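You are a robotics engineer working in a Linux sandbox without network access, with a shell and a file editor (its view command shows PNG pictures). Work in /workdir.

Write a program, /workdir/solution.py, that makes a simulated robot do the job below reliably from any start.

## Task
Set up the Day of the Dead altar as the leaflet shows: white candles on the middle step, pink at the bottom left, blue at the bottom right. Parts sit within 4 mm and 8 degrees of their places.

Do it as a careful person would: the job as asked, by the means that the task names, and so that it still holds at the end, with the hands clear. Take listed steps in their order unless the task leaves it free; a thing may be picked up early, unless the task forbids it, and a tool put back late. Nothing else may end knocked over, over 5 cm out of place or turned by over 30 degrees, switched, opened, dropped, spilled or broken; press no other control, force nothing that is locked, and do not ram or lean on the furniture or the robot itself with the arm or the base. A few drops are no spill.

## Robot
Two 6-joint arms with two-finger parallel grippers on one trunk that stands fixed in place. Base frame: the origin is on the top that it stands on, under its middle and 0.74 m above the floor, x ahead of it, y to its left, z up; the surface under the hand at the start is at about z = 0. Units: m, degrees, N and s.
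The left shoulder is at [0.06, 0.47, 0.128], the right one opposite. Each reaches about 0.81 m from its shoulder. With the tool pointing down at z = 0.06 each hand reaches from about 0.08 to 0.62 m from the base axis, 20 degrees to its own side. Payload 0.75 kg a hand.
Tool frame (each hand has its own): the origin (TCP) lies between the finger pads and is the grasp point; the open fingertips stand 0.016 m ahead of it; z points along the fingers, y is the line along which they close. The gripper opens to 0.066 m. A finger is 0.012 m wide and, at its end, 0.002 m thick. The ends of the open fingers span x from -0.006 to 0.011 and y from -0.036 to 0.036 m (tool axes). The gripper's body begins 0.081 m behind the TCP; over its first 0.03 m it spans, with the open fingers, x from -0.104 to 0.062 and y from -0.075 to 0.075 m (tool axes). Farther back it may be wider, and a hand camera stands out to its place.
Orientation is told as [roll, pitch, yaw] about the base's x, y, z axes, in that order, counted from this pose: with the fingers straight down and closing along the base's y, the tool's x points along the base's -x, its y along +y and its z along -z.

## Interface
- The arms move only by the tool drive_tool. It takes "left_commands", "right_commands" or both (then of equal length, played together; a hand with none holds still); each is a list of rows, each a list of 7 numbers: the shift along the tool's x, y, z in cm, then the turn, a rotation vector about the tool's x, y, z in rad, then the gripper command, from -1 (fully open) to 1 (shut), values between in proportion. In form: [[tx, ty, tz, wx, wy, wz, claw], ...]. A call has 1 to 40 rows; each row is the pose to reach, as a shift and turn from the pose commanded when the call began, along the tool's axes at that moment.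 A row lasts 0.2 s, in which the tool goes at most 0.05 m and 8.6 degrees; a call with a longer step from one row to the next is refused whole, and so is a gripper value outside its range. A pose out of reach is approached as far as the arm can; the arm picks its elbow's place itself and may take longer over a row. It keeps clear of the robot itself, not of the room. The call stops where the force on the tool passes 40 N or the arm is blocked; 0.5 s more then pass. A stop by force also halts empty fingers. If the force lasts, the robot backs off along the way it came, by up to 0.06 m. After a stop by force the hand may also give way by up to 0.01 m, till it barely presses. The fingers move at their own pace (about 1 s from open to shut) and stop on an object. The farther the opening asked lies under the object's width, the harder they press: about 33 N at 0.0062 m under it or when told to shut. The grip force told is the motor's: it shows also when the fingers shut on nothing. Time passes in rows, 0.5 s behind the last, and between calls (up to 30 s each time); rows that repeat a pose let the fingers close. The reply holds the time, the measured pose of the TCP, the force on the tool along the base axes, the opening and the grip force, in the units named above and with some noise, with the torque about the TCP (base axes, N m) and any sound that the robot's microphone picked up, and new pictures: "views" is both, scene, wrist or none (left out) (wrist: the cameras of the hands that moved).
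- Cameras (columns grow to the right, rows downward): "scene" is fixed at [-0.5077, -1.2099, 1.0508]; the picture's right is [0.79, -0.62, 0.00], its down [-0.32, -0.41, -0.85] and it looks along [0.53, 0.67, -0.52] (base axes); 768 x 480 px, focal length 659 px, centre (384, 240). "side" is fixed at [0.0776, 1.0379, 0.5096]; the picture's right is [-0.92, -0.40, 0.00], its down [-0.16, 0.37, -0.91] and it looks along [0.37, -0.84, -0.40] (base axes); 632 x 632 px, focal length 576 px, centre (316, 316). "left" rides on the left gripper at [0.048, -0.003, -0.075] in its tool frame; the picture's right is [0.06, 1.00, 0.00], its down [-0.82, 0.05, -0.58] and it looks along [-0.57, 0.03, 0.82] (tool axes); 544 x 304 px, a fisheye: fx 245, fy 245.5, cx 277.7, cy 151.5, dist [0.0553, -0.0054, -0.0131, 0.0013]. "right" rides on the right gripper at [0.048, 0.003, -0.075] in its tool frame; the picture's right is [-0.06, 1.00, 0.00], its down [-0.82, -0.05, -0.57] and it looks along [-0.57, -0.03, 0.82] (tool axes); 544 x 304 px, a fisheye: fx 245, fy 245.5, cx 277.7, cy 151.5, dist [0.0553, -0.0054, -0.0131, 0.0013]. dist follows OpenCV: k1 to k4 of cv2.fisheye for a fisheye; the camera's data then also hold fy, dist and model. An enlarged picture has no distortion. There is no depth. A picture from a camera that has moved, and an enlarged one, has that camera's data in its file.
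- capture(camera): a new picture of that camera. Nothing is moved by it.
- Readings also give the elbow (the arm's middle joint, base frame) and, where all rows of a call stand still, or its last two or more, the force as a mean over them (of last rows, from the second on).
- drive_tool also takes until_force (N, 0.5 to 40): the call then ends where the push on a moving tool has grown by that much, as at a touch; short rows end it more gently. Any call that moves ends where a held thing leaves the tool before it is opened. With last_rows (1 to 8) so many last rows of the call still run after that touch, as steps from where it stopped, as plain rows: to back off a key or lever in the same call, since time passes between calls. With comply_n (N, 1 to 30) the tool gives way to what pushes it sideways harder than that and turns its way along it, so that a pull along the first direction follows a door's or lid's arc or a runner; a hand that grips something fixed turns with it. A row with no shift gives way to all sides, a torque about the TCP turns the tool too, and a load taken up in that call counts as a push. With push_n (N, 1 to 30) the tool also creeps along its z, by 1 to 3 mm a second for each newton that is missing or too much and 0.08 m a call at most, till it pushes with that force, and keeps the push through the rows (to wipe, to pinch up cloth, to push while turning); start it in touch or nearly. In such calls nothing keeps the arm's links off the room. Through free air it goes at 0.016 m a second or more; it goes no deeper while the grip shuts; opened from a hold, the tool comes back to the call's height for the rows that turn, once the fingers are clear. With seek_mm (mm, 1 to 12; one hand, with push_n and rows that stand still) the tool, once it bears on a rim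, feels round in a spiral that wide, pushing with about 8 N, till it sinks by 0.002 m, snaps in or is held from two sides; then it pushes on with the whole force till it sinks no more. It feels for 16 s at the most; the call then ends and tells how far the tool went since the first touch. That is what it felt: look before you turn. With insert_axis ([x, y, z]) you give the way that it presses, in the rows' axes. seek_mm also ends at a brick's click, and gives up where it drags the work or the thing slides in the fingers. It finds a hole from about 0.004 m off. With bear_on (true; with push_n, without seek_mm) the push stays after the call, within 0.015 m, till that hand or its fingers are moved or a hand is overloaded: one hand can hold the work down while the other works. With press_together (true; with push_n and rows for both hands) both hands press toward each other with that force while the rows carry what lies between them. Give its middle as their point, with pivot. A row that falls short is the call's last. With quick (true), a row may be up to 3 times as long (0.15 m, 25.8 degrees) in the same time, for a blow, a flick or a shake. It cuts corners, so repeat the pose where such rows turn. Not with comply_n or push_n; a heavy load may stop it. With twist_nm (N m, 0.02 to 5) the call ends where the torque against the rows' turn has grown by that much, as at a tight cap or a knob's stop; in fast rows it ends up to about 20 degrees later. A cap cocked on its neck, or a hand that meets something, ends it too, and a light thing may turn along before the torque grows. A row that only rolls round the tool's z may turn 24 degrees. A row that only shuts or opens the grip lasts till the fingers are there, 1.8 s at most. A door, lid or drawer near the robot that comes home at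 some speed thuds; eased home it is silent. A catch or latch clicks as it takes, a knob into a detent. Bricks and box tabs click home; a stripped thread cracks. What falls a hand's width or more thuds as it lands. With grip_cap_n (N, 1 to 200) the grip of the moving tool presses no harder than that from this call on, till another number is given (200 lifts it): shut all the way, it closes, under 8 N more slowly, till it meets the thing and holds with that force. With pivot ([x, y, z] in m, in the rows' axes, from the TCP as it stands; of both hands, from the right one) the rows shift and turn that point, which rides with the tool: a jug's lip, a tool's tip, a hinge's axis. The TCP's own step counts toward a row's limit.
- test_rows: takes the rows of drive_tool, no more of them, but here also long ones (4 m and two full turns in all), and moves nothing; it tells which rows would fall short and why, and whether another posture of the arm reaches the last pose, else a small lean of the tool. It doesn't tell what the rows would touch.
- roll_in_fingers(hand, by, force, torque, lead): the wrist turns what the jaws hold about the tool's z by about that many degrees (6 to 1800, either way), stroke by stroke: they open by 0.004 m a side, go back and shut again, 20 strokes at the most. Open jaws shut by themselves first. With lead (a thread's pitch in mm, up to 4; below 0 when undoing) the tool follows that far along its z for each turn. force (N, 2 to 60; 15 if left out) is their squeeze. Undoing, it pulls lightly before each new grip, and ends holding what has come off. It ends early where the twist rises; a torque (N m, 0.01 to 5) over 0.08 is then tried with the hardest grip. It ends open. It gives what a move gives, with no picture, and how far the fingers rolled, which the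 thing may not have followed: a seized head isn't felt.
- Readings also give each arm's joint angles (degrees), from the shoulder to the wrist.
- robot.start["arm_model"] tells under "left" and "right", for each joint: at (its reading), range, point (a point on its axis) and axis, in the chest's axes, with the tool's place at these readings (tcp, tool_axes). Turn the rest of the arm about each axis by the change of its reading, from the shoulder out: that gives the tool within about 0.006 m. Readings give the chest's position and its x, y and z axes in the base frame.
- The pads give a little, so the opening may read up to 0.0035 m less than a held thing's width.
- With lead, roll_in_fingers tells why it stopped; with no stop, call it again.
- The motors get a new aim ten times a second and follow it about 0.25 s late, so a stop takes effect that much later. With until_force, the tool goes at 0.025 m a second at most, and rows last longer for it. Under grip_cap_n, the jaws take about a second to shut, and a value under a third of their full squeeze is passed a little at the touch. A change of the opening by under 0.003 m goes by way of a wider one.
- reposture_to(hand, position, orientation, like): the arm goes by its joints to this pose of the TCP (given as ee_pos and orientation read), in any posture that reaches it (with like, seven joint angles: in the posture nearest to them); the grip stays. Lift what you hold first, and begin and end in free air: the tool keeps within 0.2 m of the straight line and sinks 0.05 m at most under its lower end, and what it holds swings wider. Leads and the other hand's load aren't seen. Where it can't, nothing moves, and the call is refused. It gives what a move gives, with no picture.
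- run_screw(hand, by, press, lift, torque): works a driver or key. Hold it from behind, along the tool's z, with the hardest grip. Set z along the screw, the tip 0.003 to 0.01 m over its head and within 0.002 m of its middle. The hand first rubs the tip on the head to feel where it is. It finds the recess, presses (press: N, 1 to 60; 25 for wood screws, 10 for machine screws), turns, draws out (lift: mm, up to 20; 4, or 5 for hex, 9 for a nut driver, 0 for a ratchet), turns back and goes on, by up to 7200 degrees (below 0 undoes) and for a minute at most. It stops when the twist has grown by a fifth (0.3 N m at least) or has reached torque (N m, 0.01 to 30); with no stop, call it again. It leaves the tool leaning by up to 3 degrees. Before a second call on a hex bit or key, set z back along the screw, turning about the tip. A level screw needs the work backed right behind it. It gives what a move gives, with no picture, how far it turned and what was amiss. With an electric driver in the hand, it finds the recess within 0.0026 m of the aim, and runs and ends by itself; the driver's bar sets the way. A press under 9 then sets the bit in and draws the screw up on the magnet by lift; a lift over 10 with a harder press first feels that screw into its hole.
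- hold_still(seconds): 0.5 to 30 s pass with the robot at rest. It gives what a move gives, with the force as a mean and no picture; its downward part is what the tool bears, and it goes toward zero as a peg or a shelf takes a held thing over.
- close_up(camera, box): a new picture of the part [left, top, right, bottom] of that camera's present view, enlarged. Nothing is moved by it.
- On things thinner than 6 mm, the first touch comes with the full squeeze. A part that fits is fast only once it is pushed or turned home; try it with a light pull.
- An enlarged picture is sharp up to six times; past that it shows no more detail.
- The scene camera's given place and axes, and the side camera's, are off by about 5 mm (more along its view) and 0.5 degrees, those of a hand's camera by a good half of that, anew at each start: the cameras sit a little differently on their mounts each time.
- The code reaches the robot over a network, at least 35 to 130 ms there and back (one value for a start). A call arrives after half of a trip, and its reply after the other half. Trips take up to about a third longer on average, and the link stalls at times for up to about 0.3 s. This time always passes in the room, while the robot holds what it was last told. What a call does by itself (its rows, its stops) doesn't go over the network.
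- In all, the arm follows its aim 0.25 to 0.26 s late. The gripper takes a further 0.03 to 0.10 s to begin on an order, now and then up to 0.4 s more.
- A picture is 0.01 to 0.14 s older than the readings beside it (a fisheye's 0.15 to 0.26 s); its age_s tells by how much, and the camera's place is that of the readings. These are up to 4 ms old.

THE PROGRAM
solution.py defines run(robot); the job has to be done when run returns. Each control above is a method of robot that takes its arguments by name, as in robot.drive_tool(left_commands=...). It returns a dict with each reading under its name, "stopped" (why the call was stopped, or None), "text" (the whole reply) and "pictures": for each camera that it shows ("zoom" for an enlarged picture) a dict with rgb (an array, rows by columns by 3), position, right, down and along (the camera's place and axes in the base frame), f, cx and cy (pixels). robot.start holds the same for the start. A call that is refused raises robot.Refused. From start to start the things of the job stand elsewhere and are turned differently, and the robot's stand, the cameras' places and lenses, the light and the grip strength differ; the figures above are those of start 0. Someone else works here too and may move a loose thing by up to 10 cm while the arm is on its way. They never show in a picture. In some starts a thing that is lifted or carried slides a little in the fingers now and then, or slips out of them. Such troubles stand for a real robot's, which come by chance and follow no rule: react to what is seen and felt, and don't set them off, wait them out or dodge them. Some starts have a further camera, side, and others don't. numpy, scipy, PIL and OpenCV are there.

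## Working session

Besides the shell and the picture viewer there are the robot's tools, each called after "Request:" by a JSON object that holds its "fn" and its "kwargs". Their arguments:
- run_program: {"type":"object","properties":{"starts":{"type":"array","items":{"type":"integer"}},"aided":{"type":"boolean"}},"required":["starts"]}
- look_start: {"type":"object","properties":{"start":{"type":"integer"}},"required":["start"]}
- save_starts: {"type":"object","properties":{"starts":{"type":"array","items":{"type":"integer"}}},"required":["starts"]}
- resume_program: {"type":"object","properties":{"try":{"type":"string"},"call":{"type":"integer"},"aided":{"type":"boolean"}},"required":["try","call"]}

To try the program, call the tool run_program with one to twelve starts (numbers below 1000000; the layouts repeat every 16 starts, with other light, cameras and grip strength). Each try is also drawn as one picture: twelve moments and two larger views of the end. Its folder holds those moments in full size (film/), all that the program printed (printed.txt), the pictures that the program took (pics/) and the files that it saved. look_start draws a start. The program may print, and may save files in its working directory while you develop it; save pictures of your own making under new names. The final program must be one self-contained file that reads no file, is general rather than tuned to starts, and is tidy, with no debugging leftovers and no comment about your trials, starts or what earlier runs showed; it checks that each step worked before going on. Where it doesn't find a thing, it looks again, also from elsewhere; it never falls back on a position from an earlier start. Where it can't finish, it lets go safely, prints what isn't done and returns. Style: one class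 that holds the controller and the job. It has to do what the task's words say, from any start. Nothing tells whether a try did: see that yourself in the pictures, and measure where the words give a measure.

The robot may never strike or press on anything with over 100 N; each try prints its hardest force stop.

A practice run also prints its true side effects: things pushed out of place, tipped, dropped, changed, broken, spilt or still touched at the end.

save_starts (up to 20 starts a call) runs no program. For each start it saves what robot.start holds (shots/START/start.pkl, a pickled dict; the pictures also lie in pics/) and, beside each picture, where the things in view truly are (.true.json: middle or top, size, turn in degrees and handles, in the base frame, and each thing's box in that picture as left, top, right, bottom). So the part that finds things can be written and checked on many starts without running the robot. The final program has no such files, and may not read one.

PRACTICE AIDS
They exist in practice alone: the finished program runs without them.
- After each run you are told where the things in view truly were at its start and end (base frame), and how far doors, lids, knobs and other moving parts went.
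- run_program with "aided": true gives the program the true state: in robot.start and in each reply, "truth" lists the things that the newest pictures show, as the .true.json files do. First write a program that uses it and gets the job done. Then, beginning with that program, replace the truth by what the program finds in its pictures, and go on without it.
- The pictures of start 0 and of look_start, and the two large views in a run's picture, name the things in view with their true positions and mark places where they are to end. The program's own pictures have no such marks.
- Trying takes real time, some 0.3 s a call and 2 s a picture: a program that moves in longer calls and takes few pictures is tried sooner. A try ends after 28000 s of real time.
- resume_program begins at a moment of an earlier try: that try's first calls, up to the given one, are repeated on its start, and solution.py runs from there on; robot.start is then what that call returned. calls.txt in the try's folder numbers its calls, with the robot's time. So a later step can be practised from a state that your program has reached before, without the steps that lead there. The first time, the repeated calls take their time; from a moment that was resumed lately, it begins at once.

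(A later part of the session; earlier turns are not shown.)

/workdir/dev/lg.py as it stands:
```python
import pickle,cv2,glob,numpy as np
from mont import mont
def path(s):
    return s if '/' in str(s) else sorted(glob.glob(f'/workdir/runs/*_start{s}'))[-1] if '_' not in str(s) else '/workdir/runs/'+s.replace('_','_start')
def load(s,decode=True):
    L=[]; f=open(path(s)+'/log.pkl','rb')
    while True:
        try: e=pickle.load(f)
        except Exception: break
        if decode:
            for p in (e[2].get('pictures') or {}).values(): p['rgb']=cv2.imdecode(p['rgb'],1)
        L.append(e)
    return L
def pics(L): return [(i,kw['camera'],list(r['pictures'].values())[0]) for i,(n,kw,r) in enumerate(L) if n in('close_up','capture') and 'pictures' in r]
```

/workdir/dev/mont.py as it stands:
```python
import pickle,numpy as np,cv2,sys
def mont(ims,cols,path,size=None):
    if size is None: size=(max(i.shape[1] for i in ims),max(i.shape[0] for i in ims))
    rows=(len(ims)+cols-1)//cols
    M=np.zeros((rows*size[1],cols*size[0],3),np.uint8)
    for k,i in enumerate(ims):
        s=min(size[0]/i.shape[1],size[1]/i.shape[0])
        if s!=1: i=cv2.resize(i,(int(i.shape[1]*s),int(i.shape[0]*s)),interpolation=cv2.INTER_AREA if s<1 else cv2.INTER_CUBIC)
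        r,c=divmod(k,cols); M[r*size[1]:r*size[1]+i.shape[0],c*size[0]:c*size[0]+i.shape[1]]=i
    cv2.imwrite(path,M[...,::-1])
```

View /tmp/a.png

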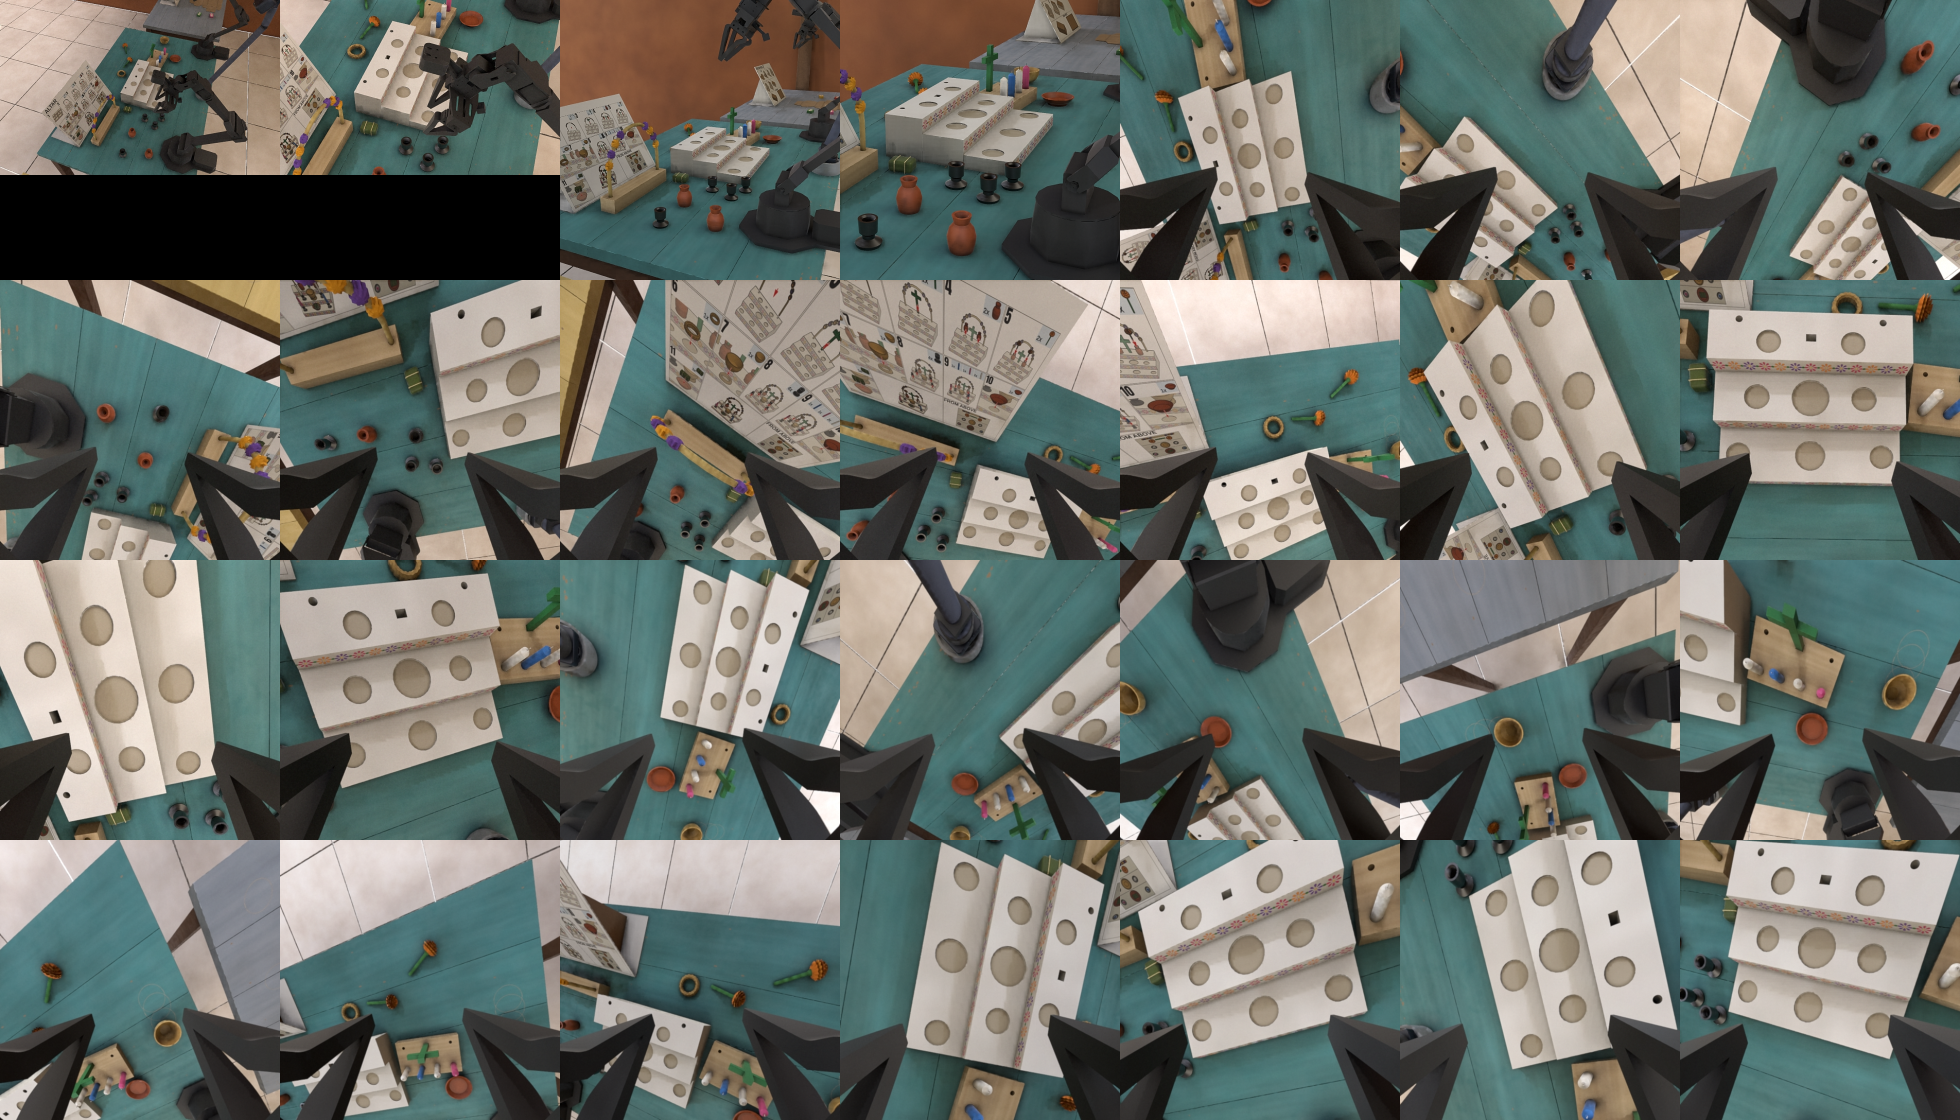

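Request:
{"fn": "run_program", "kwargs": {"starts": [20,21,22,23,24,25,26,27,28,29,30,31], "aided": true}}

```text
start 20: the program ran to its end; ended at 234 s after 70 calls; force stops 0; side effects: none; picture: runs/009_start20/film.png
truly, at the start (base frame, m): wooden cross middle [0.495, -0.205, 0.084], turned -90.0 degrees; clay candlestick middle [0.205, 0.113, 0.022], turned 23.0 degrees; altar candle middle [0.42, -0.129, 0.052], turned -90.0 degrees; clay candlestick middle [0.323, 0.311, 0.022], turned 143.0 degrees; altar candle middle [0.42, -0.23, 0.052], turned -90.0 degrees; clay candlestick middle [0.401, 0.477, 0.022], turned -180.0 degrees; altar candle middle [0.42, -0.28, 0.052], turned -90.0 degrees; clay candlestick middle [0.423, 0.613, 0.022], turned -80.0 degrees; altar candle middle [0.42, -0.18, 0.052], turned -90.0 degrees; bud vase middle [0.292, 0.506, 0.029], turned 89.0 degrees; paper marigold middle [0.446, -0.094, 0.032], turned -150.0 degrees; bud vase middle [0.189, 0.266, 0.029], turned -115.0 degrees; paper marigold middle [0.489, -0.397, 0.014], turned 54.0 degrees; cane arch middle [0.516, 0.443, 0.117], turned -94.0 degrees; vine ring middle [0.326, 0.605, 0.008], turned -36.0 degrees; gourd bowl middle [0.311, -0.339, 0.021], turned -114.0 degrees
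truly, at the end (base frame, m): wooden cross middle [0.495, -0.205, 0.084], turned -90.0 degrees; clay candlestick middle [0.205, 0.113, 0.022], turned 23.0 degrees; altar candle middle [0.42, -0.129, 0.052], turned -90.0 degrees; clay candlestick middle [0.323, 0.311, 0.022], turned 143.0 degrees; altar candle middle [0.42, -0.23, 0.052], turned -90.0 degrees; clay candlestick middle [0.401, 0.477, 0.022], turned -180.0 degrees; altar candle middle [0.42, -0.28, 0.052], turned -90.0 degrees; clay candlestick middle [0.423, 0.613, 0.022], turned -80.0 degrees; altar candle middle [0.42, -0.18, 0.052], turned -90.0 degrees; bud vase middle [0.292, 0.506, 0.029], turned 89.0 degrees; paper marigold middle [0.446, -0.094, 0.032], turned -150.0 degrees; bud vase middle [0.189, 0.266, 0.029], turned -115.0 degrees; paper marigold middle [0.489, -0.397, 0.014], turned 54.0 degrees; cane arch middle [0.516, 0.443, 0.117], turned -94.0 degrees; vine ring middle [0.326, 0.605, 0.008], turned -36.0 degrees; gourd bowl middle [0.311, -0.339, 0.021], turned -114.0 degrees
real 178 cpu 4

start 21: the program ran to its end; ended at 237 s after 70 calls; force stops 0; side effects: none; picture: runs/009_start21/film.png
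truly, at the start (base frame, m): wooden cross middle [0.575, -0.126, 0.084], turned -96.0 degrees; clay candlestick middle [0.385, 0.576, 0.022], turned 71.0 degrees; altar candle middle [0.507, -0.044, 0.052], turned -96.0 degrees; clay candlestick middle [0.384, 0.43, 0.022], turned 96.0 degrees; altar candle middle [0.497, -0.144, 0.052], turned -96.0 degrees; clay candlestick middle [0.5, 0.275, 0.022], turned 90.0 degrees; altar candle middle [0.492, -0.193, 0.052], turned -96.0 degrees; clay candlestick middle [0.165, 0.363, 0.022], turned -25.0 degrees; altar candle middle [0.502, -0.094, 0.052], turned -96.0 degrees; bud vase middle [0.399, 0.339, 0.029], turned -29.0 degrees; paper marigold middle [0.189, -0.248, 0.014], turned 142.0 degrees; bud vase middle [0.21, 0.524, 0.029], turned 176.0 degrees; paper marigold middle [0.203, -0.127, 0.014], turned 88.0 degrees; cane arch middle [0.482, 0.473, 0.117], turned -87.0 degrees; vine ring middle [0.134, 0.26, 0.008], turned 178.0 degrees; gourd bowl middle [0.31, -0.367, 0.021], turned 169.0 degrees
truly, at the end (base frame, m): wooden cross middle [0.575, -0.126, 0.084], turned -96.0 degrees; clay candlestick middle [0.385, 0.576, 0.022], turned 71.0 degrees; altar candle middle [0.507, -0.044, 0.052], turned -96.0 degrees; clay candlestick middle [0.384, 0.43, 0.022], turned 96.0 degrees; altar candle middle [0.497, -0.144, 0.052], turned -96.0 degrees; clay candlestick middle [0.5, 0.275, 0.022], turned 90.0 degrees; altar candle middle [0.492, -0.193, 0.052], turned -96.0 degrees; clay candlestick middle [0.165, 0.363, 0.022], turned -25.0 degrees; altar candle middle [0.502, -0.094, 0.052], turned -96.0 degrees; bud vase middle [0.399, 0.339, 0.029], turned -29.0 degrees; paper marigold middle [0.189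, -0.248, 0.014], turned 142.0 degrees; bud vase middle [0.21, 0.524, 0.029], turned 176.0 degrees; paper marigold middle [0.203, -0.127, 0.014], turned 88.0 degrees; cane arch middle [0.482, 0.473, 0.117], turned -87.0 degrees; vine ring middle [0.134, 0.26, 0.008], turned 178.0 degrees; gourd bowl middle [0.31, -0.367, 0.021], turned 169.0 degrees
real 181 cpu 3

start 22: the program ran to its end; ended at 238 s after 70 calls; force stops 0; side effects: none; picture: runs/009_start22/film.png
truly, at the start (base frame, m): wooden cross middle [0.445, -0.205, 0.084], turned -90.0 degrees; clay candlestick middle [0.272, 0.311, 0.022], turned -108.0 degrees; altar candle middle [0.37, -0.13, 0.052], turned -90.0 degrees; clay candlestick middle [0.061, 0.229, 0.022], turned 111.0 degrees; altar candle middle [0.37, -0.23, 0.052], turned -90.0 degrees; clay candlestick middle [0.493, 0.129, 0.022], turned -88.0 degrees; altar candle middle [0.37, -0.28, 0.052], turned -90.0 degrees; clay candlestick middle [0.268, 0.415, 0.022], turned -34.0 degrees; altar candle middle [0.37, -0.18, 0.052], turned -90.0 degrees; bud vase middle [0.276, 0.489, 0.029], turned -106.0 degrees; paper marigold middle [0.577, 0.039, 0.013], turned 144.0 degrees; bud vase middle [0.349, 0.352, 0.029], turned -18.0 degrees; paper marigold middle [0.632, -0.229, 0.014], turned 61.0 degrees; cane arch middle [0.45, 0.466, 0.117], turned -91.0 degrees; vine ring middle [0.511, 0.206, 0.008], turned -88.0 degrees; gourd bowl middle [0.197, -0.238, 0.021], turned 176.0 degrees
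truly, at the end (base frame, m): wooden cross middle [0.445, -0.205, 0.084], turned -90.0 degrees; clay candlestick middle [0.272, 0.311, 0.022], turned -108.0 degrees; altar candle middle [0.37, -0.13, 0.052], turned -90.0 degrees; clay candlestick middle [0.061, 0.229, 0.022], turned 111.0 degrees; altar candle middle [0.37, -0.23, 0.052], turned -90.0 degrees; clay candlestick middle [0.493, 0.129, 0.022], turned -88.0 degrees; altar candle middle [0.37, -0.28, 0.052], turned -90.0 degrees; clay candlestick middle [0.268, 0.415, 0.022], turned -34.0 degrees; altar candle middle [0.37, -0.18, 0.052], turned -90.0 degrees; bud vase middle [0.276, 0.489, 0.029], turned -106.0 degrees; paper marigold middle [0.577, 0.039, 0.013], turned 144.0 degrees; bud vase middle [0.349, 0.352, 0.029], turned -18.0 degrees; paper marigold middle [0.632, -0.229, 0.014], turned 61.0 degrees; cane arch middle [0.45, 0.466, 0.117], turned -91.0 degrees; vine ring middle [0.511, 0.206, 0.008], turned -88.0 degrees; gourd bowl middle [0.197, -0.238, 0.021], turned 176.0 degrees
real 176 cpu 3

start 23: the program ran to its end; ended at 237 s after 70 calls; force stops 0; side effects: none; picture: runs/009_start23/film.png
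truly, at the start (base frame, m): wooden cross middle [0.552, -0.365, 0.084], turned -86.0 degrees; clay candlestick middle [0.146, 0.252, 0.022], turned 54.0 degrees; altar candle middle [0.472, -0.295, 0.052], turned -86.0 degrees; clay candlestick middle [0.148, 0.35, 0.022], turned -149.0 degrees; altar candle middle [0.479, -0.395, 0.052], turned -86.0 degrees; clay candlestick middle [0.276, 0.181, 0.022], turned 69.0 degrees; altar candle middle [0.482, -0.445, 0.052], turned -86.0 degrees; clay candlestick middle [0.406, 0.473, 0.022], turned -127.0 degrees; altar candle middle [0.476, -0.345, 0.052], turned -86.0 degrees; bud vase middle [0.062, 0.244, 0.029], turned 23.0 degrees; paper marigold middle [0.562, -0.196, 0.014], turned 176.0 degrees; bud vase middle [0.389, 0.191, 0.029], turned 52.0 degrees; paper marigold middle [0.364, -0.379, 0.014], turned 149.0 degrees; cane arch middle [0.523, 0.322, 0.117], turned -97.0 degrees; vine ring middle [0.641, -0.077, 0.008], turned 155.0 degrees; gourd bowl middle [0.251, -0.347, 0.021], turned -50.0 degrees
truly, at the end (base frame, m): wooden cross middle [0.552, -0.365, 0.084], turned -86.0 degrees; clay candlestick middle [0.146, 0.252, 0.022], turned 54.0 degrees; altar candle middle [0.472, -0.295, 0.052], turned -86.0 degrees; clay candlestick middle [0.148, 0.35, 0.022], turned -149.0 degrees; altar candle middle [0.479, -0.395, 0.052], turned -86.0 degrees; clay candlestick middle [0.276, 0.181, 0.022], turned 69.0 degrees; altar candle middle [0.482, -0.445, 0.052], turned -86.0 degrees; clay candlestick middle [0.406, 0.473, 0.022], turned -127.0 degrees; altar candle middle [0.476, -0.345, 0.052], turned -86.0 degrees; bud vase middle [0.062, 0.244, 0.029], turned 23.0 degrees; paper marigold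 middle [0.562, -0.196, 0.014], turned 176.0 degrees; bud vase middle [0.389, 0.191, 0.029], turned 52.0 degrees; paper marigold middle [0.364, -0.379, 0.014], turned 149.0 degrees; cane arch middle [0.523, 0.322, 0.117], turned -97.0 degrees; vine ring middle [0.641, -0.077, 0.008], turned 155.0 degrees; gourd bowl middle [0.251, -0.347, 0.021], turned -50.0 degrees
real 180 cpu 3

start 24: the program ran to its end; ended at 236 s after 70 calls; force stops 0; side effects: none; picture: runs/009_start24/film.png
truly, at the start (base frame, m): wooden cross middle [0.325, -0.227, 0.084], turned -91.0 degrees; clay candlestick middle [0.206, 0.492, 0.022], turned -169.0 degrees; altar candle middle [0.251, -0.151, 0.052], turned -91.0 degrees; clay candlestick middle [-0.052, 0.313, 0.022], turned 155.0 degrees; altar candle middle [0.249, -0.251, 0.052], turned -91.0 degrees; clay candlestick middle [0.408, 0.177, 0.022], turned 48.0 degrees; altar candle middle [0.248, -0.301, 0.052], turned -91.0 degrees; clay candlestick middle [0.268, 0.62, 0.022], turned -179.0 degrees; altar candle middle [0.25, -0.201, 0.052], turned -91.0 degrees; bud vase middle [0.186, 0.6, 0.029], turned 141.0 degrees; paper marigold middle [0.448, -0.203, 0.014], turned -3.0 degrees; bud vase middle [0.134, 0.347, 0.029], turned 178.0 degrees; paper marigold middle [0.488, 0.037, 0.014], turned 86.0 degrees; cane arch middle [0.367, 0.498, 0.117], turned -90.0 degrees; vine ring middle [0.256, 0.411, 0.008], turned -107.0 degrees; gourd bowl middle [0.106, -0.259, 0.021], turned 68.0 degrees
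truly, at the end (base frame, m): wooden cross middle [0.325, -0.227, 0.084], turned -91.0 degrees; clay candlestick middle [0.206, 0.492, 0.022], turned -169.0 degrees; altar candle middle [0.251, -0.151, 0.052], turned -91.0 degrees; clay candlestick middle [-0.052, 0.313, 0.022], turned 155.0 degrees; altar candle middle [0.249, -0.251, 0.052], turned -91.0 degrees; clay candlestick middle [0.408, 0.177, 0.022], turned 48.0 degrees; altar candle middle [0.248, -0.301, 0.052], turned -91.0 degrees; clay candlestick middle [0.268, 0.62, 0.022], turned -179.0 degrees; altar candle middle [0.25, -0.201, 0.052], turned -91.0 degrees; bud vase middle [0.186, 0.6, 0.029], turned 141.0 degrees; paper marigold middle [0.448, -0.203, 0.014], turned -3.0 degrees; bud vase middle [0.134, 0.347, 0.029], turned 178.0 degrees; paper marigold middle [0.488, 0.037, 0.014], turned 86.0 degrees; cane arch middle [0.367, 0.498, 0.117], turned -90.0 degrees; vine ring middle [0.256, 0.411, 0.008], turned -107.0 degrees; gourd bowl middle [0.106, -0.259, 0.021], turned 68.0 degrees
real 180 cpu 3

start 25: the program ran to its end; ended at 233 s after 70 calls; force stops 0; side effects: none; picture: runs/009_start25/film.png
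truly, at the start (base frame, m): wooden cross middle [0.487, -0.3, 0.084], turned -92.0 degrees; clay candlestick middle [0.286, 0.525, 0.022], turned 34.0 degrees; altar candle middle [0.415, -0.222, 0.052], turned -92.0 degrees; clay candlestick middle [0.292, 0.303, 0.022], turned 14.0 degrees; altar candle middle [0.411, -0.322, 0.052], turned -92.0 degrees; clay candlestick middle [0.249, 0.443, 0.022], turned -162.0 degrees; altar candle middle [0.409, -0.371, 0.052], turned -92.0 degrees; clay candlestick middle [0.115, 0.223, 0.022], turned 26.0 degrees; altar candle middle [0.413, -0.272, 0.052], turned -92.0 degrees; bud vase middle [0.426, 0.422, 0.029], turned 85.0 degrees; bud vase middle [0.381, 0.539, 0.029], turned -93.0 degrees; paper marigold middle [0.577, -0.174, 0.013], turned 160.0 degrees; cane arch middle [0.528, 0.453, 0.117], turned -90.0 degrees; vine ring middle [0.428, 0.319, 0.008], turned -98.0 degrees; gourd bowl middle [0.217, -0.34, 0.021], turned 87.0 degrees; clay saucer middle [0.288, -0.218, 0.012], turned 75.0 degrees
truly, at the end (base frame, m): wooden cross middle [0.487, -0.3, 0.084], turned -92.0 degrees; clay candlestick middle [0.286, 0.525, 0.022], turned 34.0 degrees; altar candle middle [0.415, -0.222, 0.052], turned -92.0 degrees; clay candlestick middle [0.292, 0.303, 0.022], turned 14.0 degrees; altar candle middle [0.411, -0.322, 0.052], turned -92.0 degrees; clay candlestick middle [0.249, 0.443, 0.022], turned -162.0 degrees; altar candle middle [0.409, -0.371, 0.052], turned -92.0 degrees; clay candlestick middle [0.115, 0.223, 0.022], turned 26.0 degrees; altar candle middle [0.413, -0.272, 0.052], turned -92.0 degrees; bud vase middle [0.426, 0.422, 0.029], turned 85.0 degrees; paper marigold middle [0.529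, -0.113, 0.013], turned -179.0 degrees; bud vase middle [0.381, 0.539, 0.029], turned -93.0 degrees; paper marigold middle [0.577, -0.174, 0.013], turned 160.0 degrees; cane arch middle [0.528, 0.453, 0.117], turned -90.0 degrees; vine ring middle [0.428, 0.319, 0.008], turned -98.0 degrees; gourd bowl middle [0.217, -0.34, 0.021], turned 87.0 degrees
real 180 cpu 3

start 26: the program ran to its end; ended at 236 s after 70 calls; force stops 0; side effects: none; picture: runs/009_start26/film.png
truly, at the start (base frame, m): wooden cross middle [0.454, -0.372, 0.084], turned -91.0 degrees; clay candlestick middle [0.381, 0.253, 0.022], turned 94.0 degrees; altar candle middle [0.38, -0.295, 0.052], turned -91.0 degrees; clay candlestick middle [0.276, 0.228, 0.022], turned 68.0 degrees; altar candle middle [0.379, -0.395, 0.052], turned -91.0 degrees; clay candlestick middle [0.146, 0.203, 0.022], turned 118.0 degrees; altar candle middle [0.378, -0.445, 0.052], turned -91.0 degrees; clay candlestick middle [0.358, 0.432, 0.022], turned -59.0 degrees; altar candle middle [0.38, -0.345, 0.052], turned -91.0 degrees; bud vase middle [0.147, 0.339, 0.029], turned -162.0 degrees; paper marigold middle [0.656, -0.486, 0.013], turned -61.0 degrees; bud vase middle [0.208, 0.095, 0.029], turned -168.0 degrees; paper marigold middle [0.431, -0.262, 0.032], turned 146.0 degrees; cane arch middle [0.531, 0.338, 0.117], turned -92.0 degrees; gourd bowl middle [0.241, -0.462, 0.021], turned -68.0 degrees; clay saucer middle [0.277, -0.288, 0.012], turned 116.0 degrees
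truly, at the end (base frame, m): wooden cross middle [0.454, -0.372, 0.084], turned -91.0 degrees; clay candlestick middle [0.381, 0.253, 0.022], turned 94.0 degrees; altar candle middle [0.38, -0.295, 0.052], turned -91.0 degrees; clay candlestick middle [0.276, 0.228, 0.022], turned 68.0 degrees; altar candle middle [0.379, -0.395, 0.052], turned -91.0 degrees; clay candlestick middle [0.146, 0.203, 0.022], turned 118.0 degrees; altar candle middle [0.378, -0.445, 0.052], turned -91.0 degrees; clay candlestick middle [0.358, 0.432, 0.022], turned -59.0 degrees; altar candle middle [0.38, -0.345, 0.052], turned -91.0 degrees; bud vase middle [0.147, 0.339, 0.029], turned -162.0 degrees; paper marigold middle [0.656, -0.486, 0.013], turned -61.0 degrees; bud vase middle [0.208, 0.095, 0.029], turned -168.0 degrees; paper marigold middle [0.431, -0.262, 0.032], turned 146.0 degrees; cane arch middle [0.531, 0.338, 0.117], turned -92.0 degrees; vine ring middle [0.591, -0.053, 0.008], turned 90.0 degrees; gourd bowl middle [0.241, -0.462, 0.021], turned -68.0 degrees
real 168 cpu 3

start 27: the program ran to its end; ended at 235 s after 70 calls; force stops 0; side effects: none; picture: runs/009_start27/film.png
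truly, at the start (base frame, m): wooden cross middle [0.484, -0.236, 0.084], turned -91.0 degrees; clay candlestick middle [0.358, 0.522, 0.022], turned 120.0 degrees; altar candle middle [0.41, -0.16, 0.052], turned -91.0 degrees; clay candlestick middle [0.347, 0.287, 0.022], turned 146.0 degrees; altar candle middle [0.408, -0.26, 0.052], turned -91.0 degrees; clay candlestick middle [0.349, 0.405, 0.022], turned -55.0 degrees; altar candle middle [0.407, -0.31, 0.052], turned -91.0 degrees; clay candlestick middle [0.145, 0.323, 0.022], turned -35.0 degrees; altar candle middle [0.409, -0.21, 0.052], turned -91.0 degrees; bud vase middle [0.239, 0.305, 0.029], turned 119.0 degrees; paper marigold middle [0.416, -0.416, 0.014], turned 89.0 degrees; bud vase middle [0.448, 0.445, 0.029], turned 0.0 degrees; paper marigold middle [0.601, -0.22, 0.014], turned -165.0 degrees; cane arch middle [0.532, 0.433, 0.117], turned -88.0 degrees; vine ring middle [0.447, 0.327, 0.008], turned -81.0 degrees; gourd bowl middle [0.2, -0.318, 0.021], turned 133.0 degrees
truly, at the end (base frame, m): wooden cross middle [0.484, -0.236, 0.084], turned -91.0 degrees; clay candlestick middle [0.358, 0.522, 0.022], turned 120.0 degrees; altar candle middle [0.41, -0.16, 0.052], turned -91.0 degrees; clay candlestick middle [0.347, 0.287, 0.022], turned 146.0 degrees; altar candle middle [0.408, -0.26, 0.052], turned -91.0 degrees; clay candlestick middle [0.349, 0.405, 0.022], turned -55.0 degrees; altar candle middle [0.407, -0.31, 0.052], turned -91.0 degrees; clay candlestick middle [0.145, 0.323, 0.022], turned -35.0 degrees; altar candle middle [0.409, -0.21, 0.052], turned -91.0 degrees; bud vase middle [0.239, 0.305, 0.029], turned 119.0 degrees; paper marigold middle [0.416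, -0.416, 0.014], turned 89.0 degrees; bud vase middle [0.448, 0.445, 0.029], turned 0.0 degrees; paper marigold middle [0.601, -0.22, 0.014], turned -165.0 degrees; cane arch middle [0.532, 0.433, 0.117], turned -88.0 degrees; vine ring middle [0.447, 0.327, 0.008], turned -81.0 degrees; gourd bowl middle [0.2, -0.318, 0.021], turned 133.0 degrees
real 165 cpu 3

start 28: the program ran to its end; ended at 235 s after 70 calls; force stops 0; side effects: none; picture: runs/009_start28/film.png
truly, at the start (base frame, m): wooden cross middle [0.465, -0.287, 0.084], turned -92.0 degrees; clay candlestick middle [0.307, 0.251, 0.022], turned 31.0 degrees; altar candle middle [0.392, -0.209, 0.052], turned -92.0 degrees; clay candlestick middle [0.102, 0.18, 0.022], turned -102.0 degrees; altar candle middle [0.389, -0.309, 0.052], turned -92.0 degrees; clay candlestick middle [0.204, 0.054, 0.022], turned 174.0 degrees; altar candle middle [0.387, -0.359, 0.052], turned -92.0 degrees; clay candlestick middle [0.224, 0.326, 0.022], turned -29.0 degrees; altar candle middle [0.391, -0.259, 0.052], turned -92.0 degrees; bud vase middle [0.252, 0.405, 0.029], turned 98.0 degrees; paper marigold middle [0.586, -0.321, 0.014], turned -147.0 degrees; bud vase middle [0.435, 0.255, 0.029], turned 165.0 degrees; paper marigold middle [0.611, -0.192, 0.014], turned 107.0 degrees; cane arch middle [0.51, 0.367, 0.117], turned -92.0 degrees; vine ring middle [0.604, -0.037, 0.008], turned 145.0 degrees; gourd bowl middle [0.412, -0.526, 0.021], turned 124.0 degrees
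truly, at the end (base frame, m): wooden cross middle [0.465, -0.287, 0.084], turned -92.0 degrees; clay candlestick middle [0.307, 0.251, 0.022], turned 31.0 degrees; altar candle middle [0.392, -0.209, 0.052], turned -92.0 degrees; clay candlestick middle [0.102, 0.18, 0.022], turned -102.0 degrees; altar candle middle [0.389, -0.309, 0.052], turned -92.0 degrees; clay candlestick middle [0.204, 0.054, 0.022], turned 174.0 degrees; altar candle middle [0.387, -0.359, 0.052], turned -92.0 degrees; clay candlestick middle [0.224, 0.326, 0.022], turned -29.0 degrees; altar candle middle [0.391, -0.259, 0.052], turned -92.0 degrees; bud vase middle [0.252, 0.405, 0.029], turned 98.0 degrees; paper marigold middle [0.586, -0.321, 0.014], turned -147.0 degrees; bud vase middle [0.435, 0.255, 0.029], turned 165.0 degrees; paper marigold middle [0.611, -0.192, 0.014], turned 107.0 degrees; cane arch middle [0.51, 0.367, 0.117], turned -92.0 degrees; vine ring middle [0.604, -0.037, 0.008], turned 145.0 degrees; gourd bowl middle [0.412, -0.526, 0.021], turned 124.0 degrees
real 176 cpu 4

start 29: the program ran to its end; ended at 236 s after 70 calls; force stops 0; side effects: none; picture: runs/009_start29/film.png
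truly, at the start (base frame, m): wooden cross middle [0.408, -0.155, 0.084], turned -78.0 degrees; clay candlestick middle [0.209, 0.077, 0.022], turned 18.0 degrees; altar candle middle [0.319, -0.098, 0.052], turned -78.0 degrees; clay candlestick middle [0.194, 0.334, 0.022], turned 38.0 degrees; altar candle middle [0.34, -0.196, 0.052], turned -78.0 degrees; clay candlestick middle [0.566, 0.143, 0.022], turned 45.0 degrees; altar candle middle [0.351, -0.245, 0.052], turned -78.0 degrees; clay candlestick middle [0.399, 0.355, 0.022], turned 152.0 degrees; altar candle middle [0.329, -0.147, 0.052], turned -78.0 degrees; bud vase middle [0.182, 0.559, 0.029], turned 18.0 degrees; paper marigold middle [0.513, -0.167, 0.014], turned -4.0 degrees; bud vase middle [0.334, 0.479, 0.029], turned -40.0 degrees; paper marigold middle [0.618, -0.063, 0.014], turned -112.0 degrees; cane arch middle [0.526, 0.47, 0.117], turned -90.0 degrees; vine ring middle [0.232, 0.424, 0.008], turned 86.0 degrees; gourd bowl middle [0.119, -0.038, 0.021], turned -85.0 degrees
truly, at the end (base frame, m): wooden cross middle [0.408, -0.155, 0.084], turned -78.0 degrees; clay candlestick middle [0.209, 0.077, 0.022], turned 18.0 degrees; altar candle middle [0.319, -0.098, 0.052], turned -78.0 degrees; clay candlestick middle [0.194, 0.334, 0.022], turned 38.0 degrees; altar candle middle [0.34, -0.196, 0.052], turned -78.0 degrees; clay candlestick middle [0.566, 0.143, 0.022], turned 45.0 degrees; altar candle middle [0.351, -0.245, 0.052], turned -78.0 degrees; clay candlestick middle [0.399, 0.355, 0.022], turned 152.0 degrees; altar candle middle [0.329, -0.147, 0.052], turned -78.0 degrees; bud vase middle [0.182, 0.559, 0.029], turned 18.0 degrees; paper marigold middle [0.513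, -0.167, 0.014], turned -4.0 degrees; bud vase middle [0.334, 0.479, 0.029], turned -40.0 degrees; paper marigold middle [0.618, -0.063, 0.014], turned -112.0 degrees; cane arch middle [0.526, 0.47, 0.117], turned -90.0 degrees; vine ring middle [0.232, 0.424, 0.008], turned 86.0 degrees; gourd bowl middle [0.119, -0.038, 0.021], turned -85.0 degrees
real 186 cpu 4

start 30: the program ran to its end; ended at 233 s after 70 calls; force stops 0; side effects: none; picture: runs/009_start30/film.png
truly, at the start (base frame, m): wooden cross middle [0.44, -0.284, 0.084], turned -81.0 degrees; clay candlestick middle [0.311, 0.514, 0.022], turned 106.0 degrees; altar candle middle [0.354, -0.221, 0.052], turned -81.0 degrees; clay candlestick middle [0.073, 0.265, 0.022], turned -140.0 degrees; altar candle middle [0.369, -0.32, 0.052], turned -81.0 degrees; clay candlestick middle [0.257, 0.314, 0.022], turned 115.0 degrees; altar candle middle [0.377, -0.369, 0.052], turned -81.0 degrees; clay candlestick middle [0.134, 0.17, 0.022], turned 86.0 degrees; altar candle middle [0.362, -0.27, 0.052], turned -81.0 degrees; bud vase middle [0.238, 0.409, 0.029], turned 51.0 degrees; paper marigold middle [0.041, -0.129, 0.014], turned 84.0 degrees; bud vase middle [0.143, 0.236, 0.029], turned -2.0 degrees; paper marigold middle [0.57, -0.142, 0.014], turned 171.0 degrees; cane arch middle [0.471, 0.39, 0.117], turned -88.0 degrees; vine ring middle [0.547, -0.025, 0.008], turned 102.0 degrees; gourd bowl middle [0.243, -0.398, 0.021], turned -107.0 degrees
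truly, at the end (base frame, m): wooden cross middle [0.44, -0.284, 0.084], turned -81.0 degrees; clay candlestick middle [0.311, 0.514, 0.022], turned 106.0 degrees; altar candle middle [0.354, -0.221, 0.052], turned -81.0 degrees; clay candlestick middle [0.073, 0.265, 0.022], turned -140.0 degrees; altar candle middle [0.369, -0.32, 0.052], turned -81.0 degrees; clay candlestick middle [0.257, 0.314, 0.022], turned 115.0 degrees; altar candle middle [0.377, -0.369, 0.052], turned -81.0 degrees; clay candlestick middle [0.134, 0.17, 0.022], turned 86.0 degrees; altar candle middle [0.362, -0.27, 0.052], turned -81.0 degrees; bud vase middle [0.238, 0.409, 0.029], turned 51.0 degrees; paper marigold middle [0.041, -0.129, 0.014], turned 84.0 degrees; bud vase middle [0.143, 0.236, 0.029], turned -2.0 degrees; paper marigold middle [0.57, -0.142, 0.014], turned 171.0 degrees; cane arch middle [0.471, 0.39, 0.117], turned -88.0 degrees; vine ring middle [0.547, -0.025, 0.008], turned 102.0 degrees; gourd bowl middle [0.243, -0.398, 0.021], turned -107.0 degrees
real 165 cpu 3

start 31: the program ran to its end; ended at 238 s after 70 calls; force stops 0; side effects: none; picture: runs/009_start31/film.png
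truly, at the start (base frame, m): wooden cross middle [0.526, -0.232, 0.084], turned -87.0 degrees; clay candlestick middle [0.409, 0.416, 0.022], turned 25.0 degrees; altar candle middle [0.447, -0.161, 0.052], turned -87.0 degrees; clay candlestick middle [0.438, 0.569, 0.022], turned 87.0 degrees; altar candle middle [0.453, -0.261, 0.052], turned -87.0 degrees; clay candlestick middle [0.611, 0.077, 0.022], turned 91.0 degrees; altar candle middle [0.456, -0.311, 0.052], turned -87.0 degrees; clay candlestick middle [0.32, 0.337, 0.022], turned -67.0 degrees; altar candle middle [0.45, -0.211, 0.052], turned -87.0 degrees; bud vase middle [0.45, 0.497, 0.029], turned 16.0 degrees; paper marigold middle [0.314, -0.142, 0.013], turned 115.0 degrees; bud vase middle [0.175, 0.343, 0.029], turned -67.0 degrees; paper marigold middle [0.114, -0.091, 0.014], turned 70.0 degrees; cane arch middle [0.515, 0.405, 0.117], turned -90.0 degrees; vine ring middle [0.411, 0.302, 0.008], turned -69.0 degrees; gourd bowl middle [0.227, -0.357, 0.021], turned 9.0 degrees
truly, at the end (base frame, m): wooden cross middle [0.526, -0.232, 0.084], turned -87.0 degrees; clay candlestick middle [0.409, 0.416, 0.022], turned 25.0 degrees; altar candle middle [0.447, -0.161, 0.052], turned -87.0 degrees; clay candlestick middle [0.438, 0.569, 0.022], turned 87.0 degrees; altar candle middle [0.453, -0.261, 0.052], turned -87.0 degrees; clay candlestick middle [0.611, 0.077, 0.022], turned 91.0 degrees; altar candle middle [0.456, -0.311, 0.052], turned -87.0 degrees; clay candlestick middle [0.32, 0.337, 0.022], turned -67.0 degrees; altar candle middle [0.45, -0.211, 0.052], turned -87.0 degrees; bud vase middle [0.45, 0.497, 0.029], turned 16.0 degrees; paper marigold middle [0.314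, -0.142, 0.013], turned 115.0 degrees; bud vase middle [0.175, 0.343, 0.029], turned -67.0 degrees; paper marigold middle [0.114, -0.091, 0.014], turned 70.0 degrees; cane arch middle [0.515, 0.405, 0.117], turned -90.0 degrees; vine ring middle [0.411, 0.302, 0.008], turned -69.0 degrees; gourd bowl middle [0.227, -0.357, 0.021], turned 9.0 degrees
real 180 cpu 3
```

```bash
cd /workdir/dev
python - <<'E'
from lg import *
TT={}
for s in range(16,32):
    L=load(s,False); T=[]
    for n,kw,r in L:
        for t in r.get('truth') or []:
            if not any(u['name']==t['name'] and np.abs(np.subtract(u.get('centre',0),t.get('centre',0))).max()<.003 for u in T): T.append(t)
    TT[s%16]=T
    if s==16:
        print([(n,'truth' in r) for n,kw,r in L[8:14]])
        for t in T[16:]: print({k:v for k,v in t.items() if k!='box'})
    print(s,len(T),end='; ')
pickle.dump(TT,open('truth.pkl','wb'))
E
```

```text
[('close_up', True), ('capture', True), ('close_up', True), ('drive_tool', True), ('close_up', True), ('drive_tool', True)]
16 16; 17 16; 18 16; 19 16; 20 16; 21 16; 22 16; 23 16; 24 16; 25 17; 26 17; 27 16; 28 16; 29 16; 30 16; 31 16; 
```

```bash
cd /workdir/dev && python -c "
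from lg import *
ims=[]
for s in range(16,32):
    P=pics(load(s)); ims+=[P[4][2]['rgb'],P[16][2]['rgb']]
mont(ims,8,'/tmp/a.png',(245,245))"
```

```text
(no output)
```

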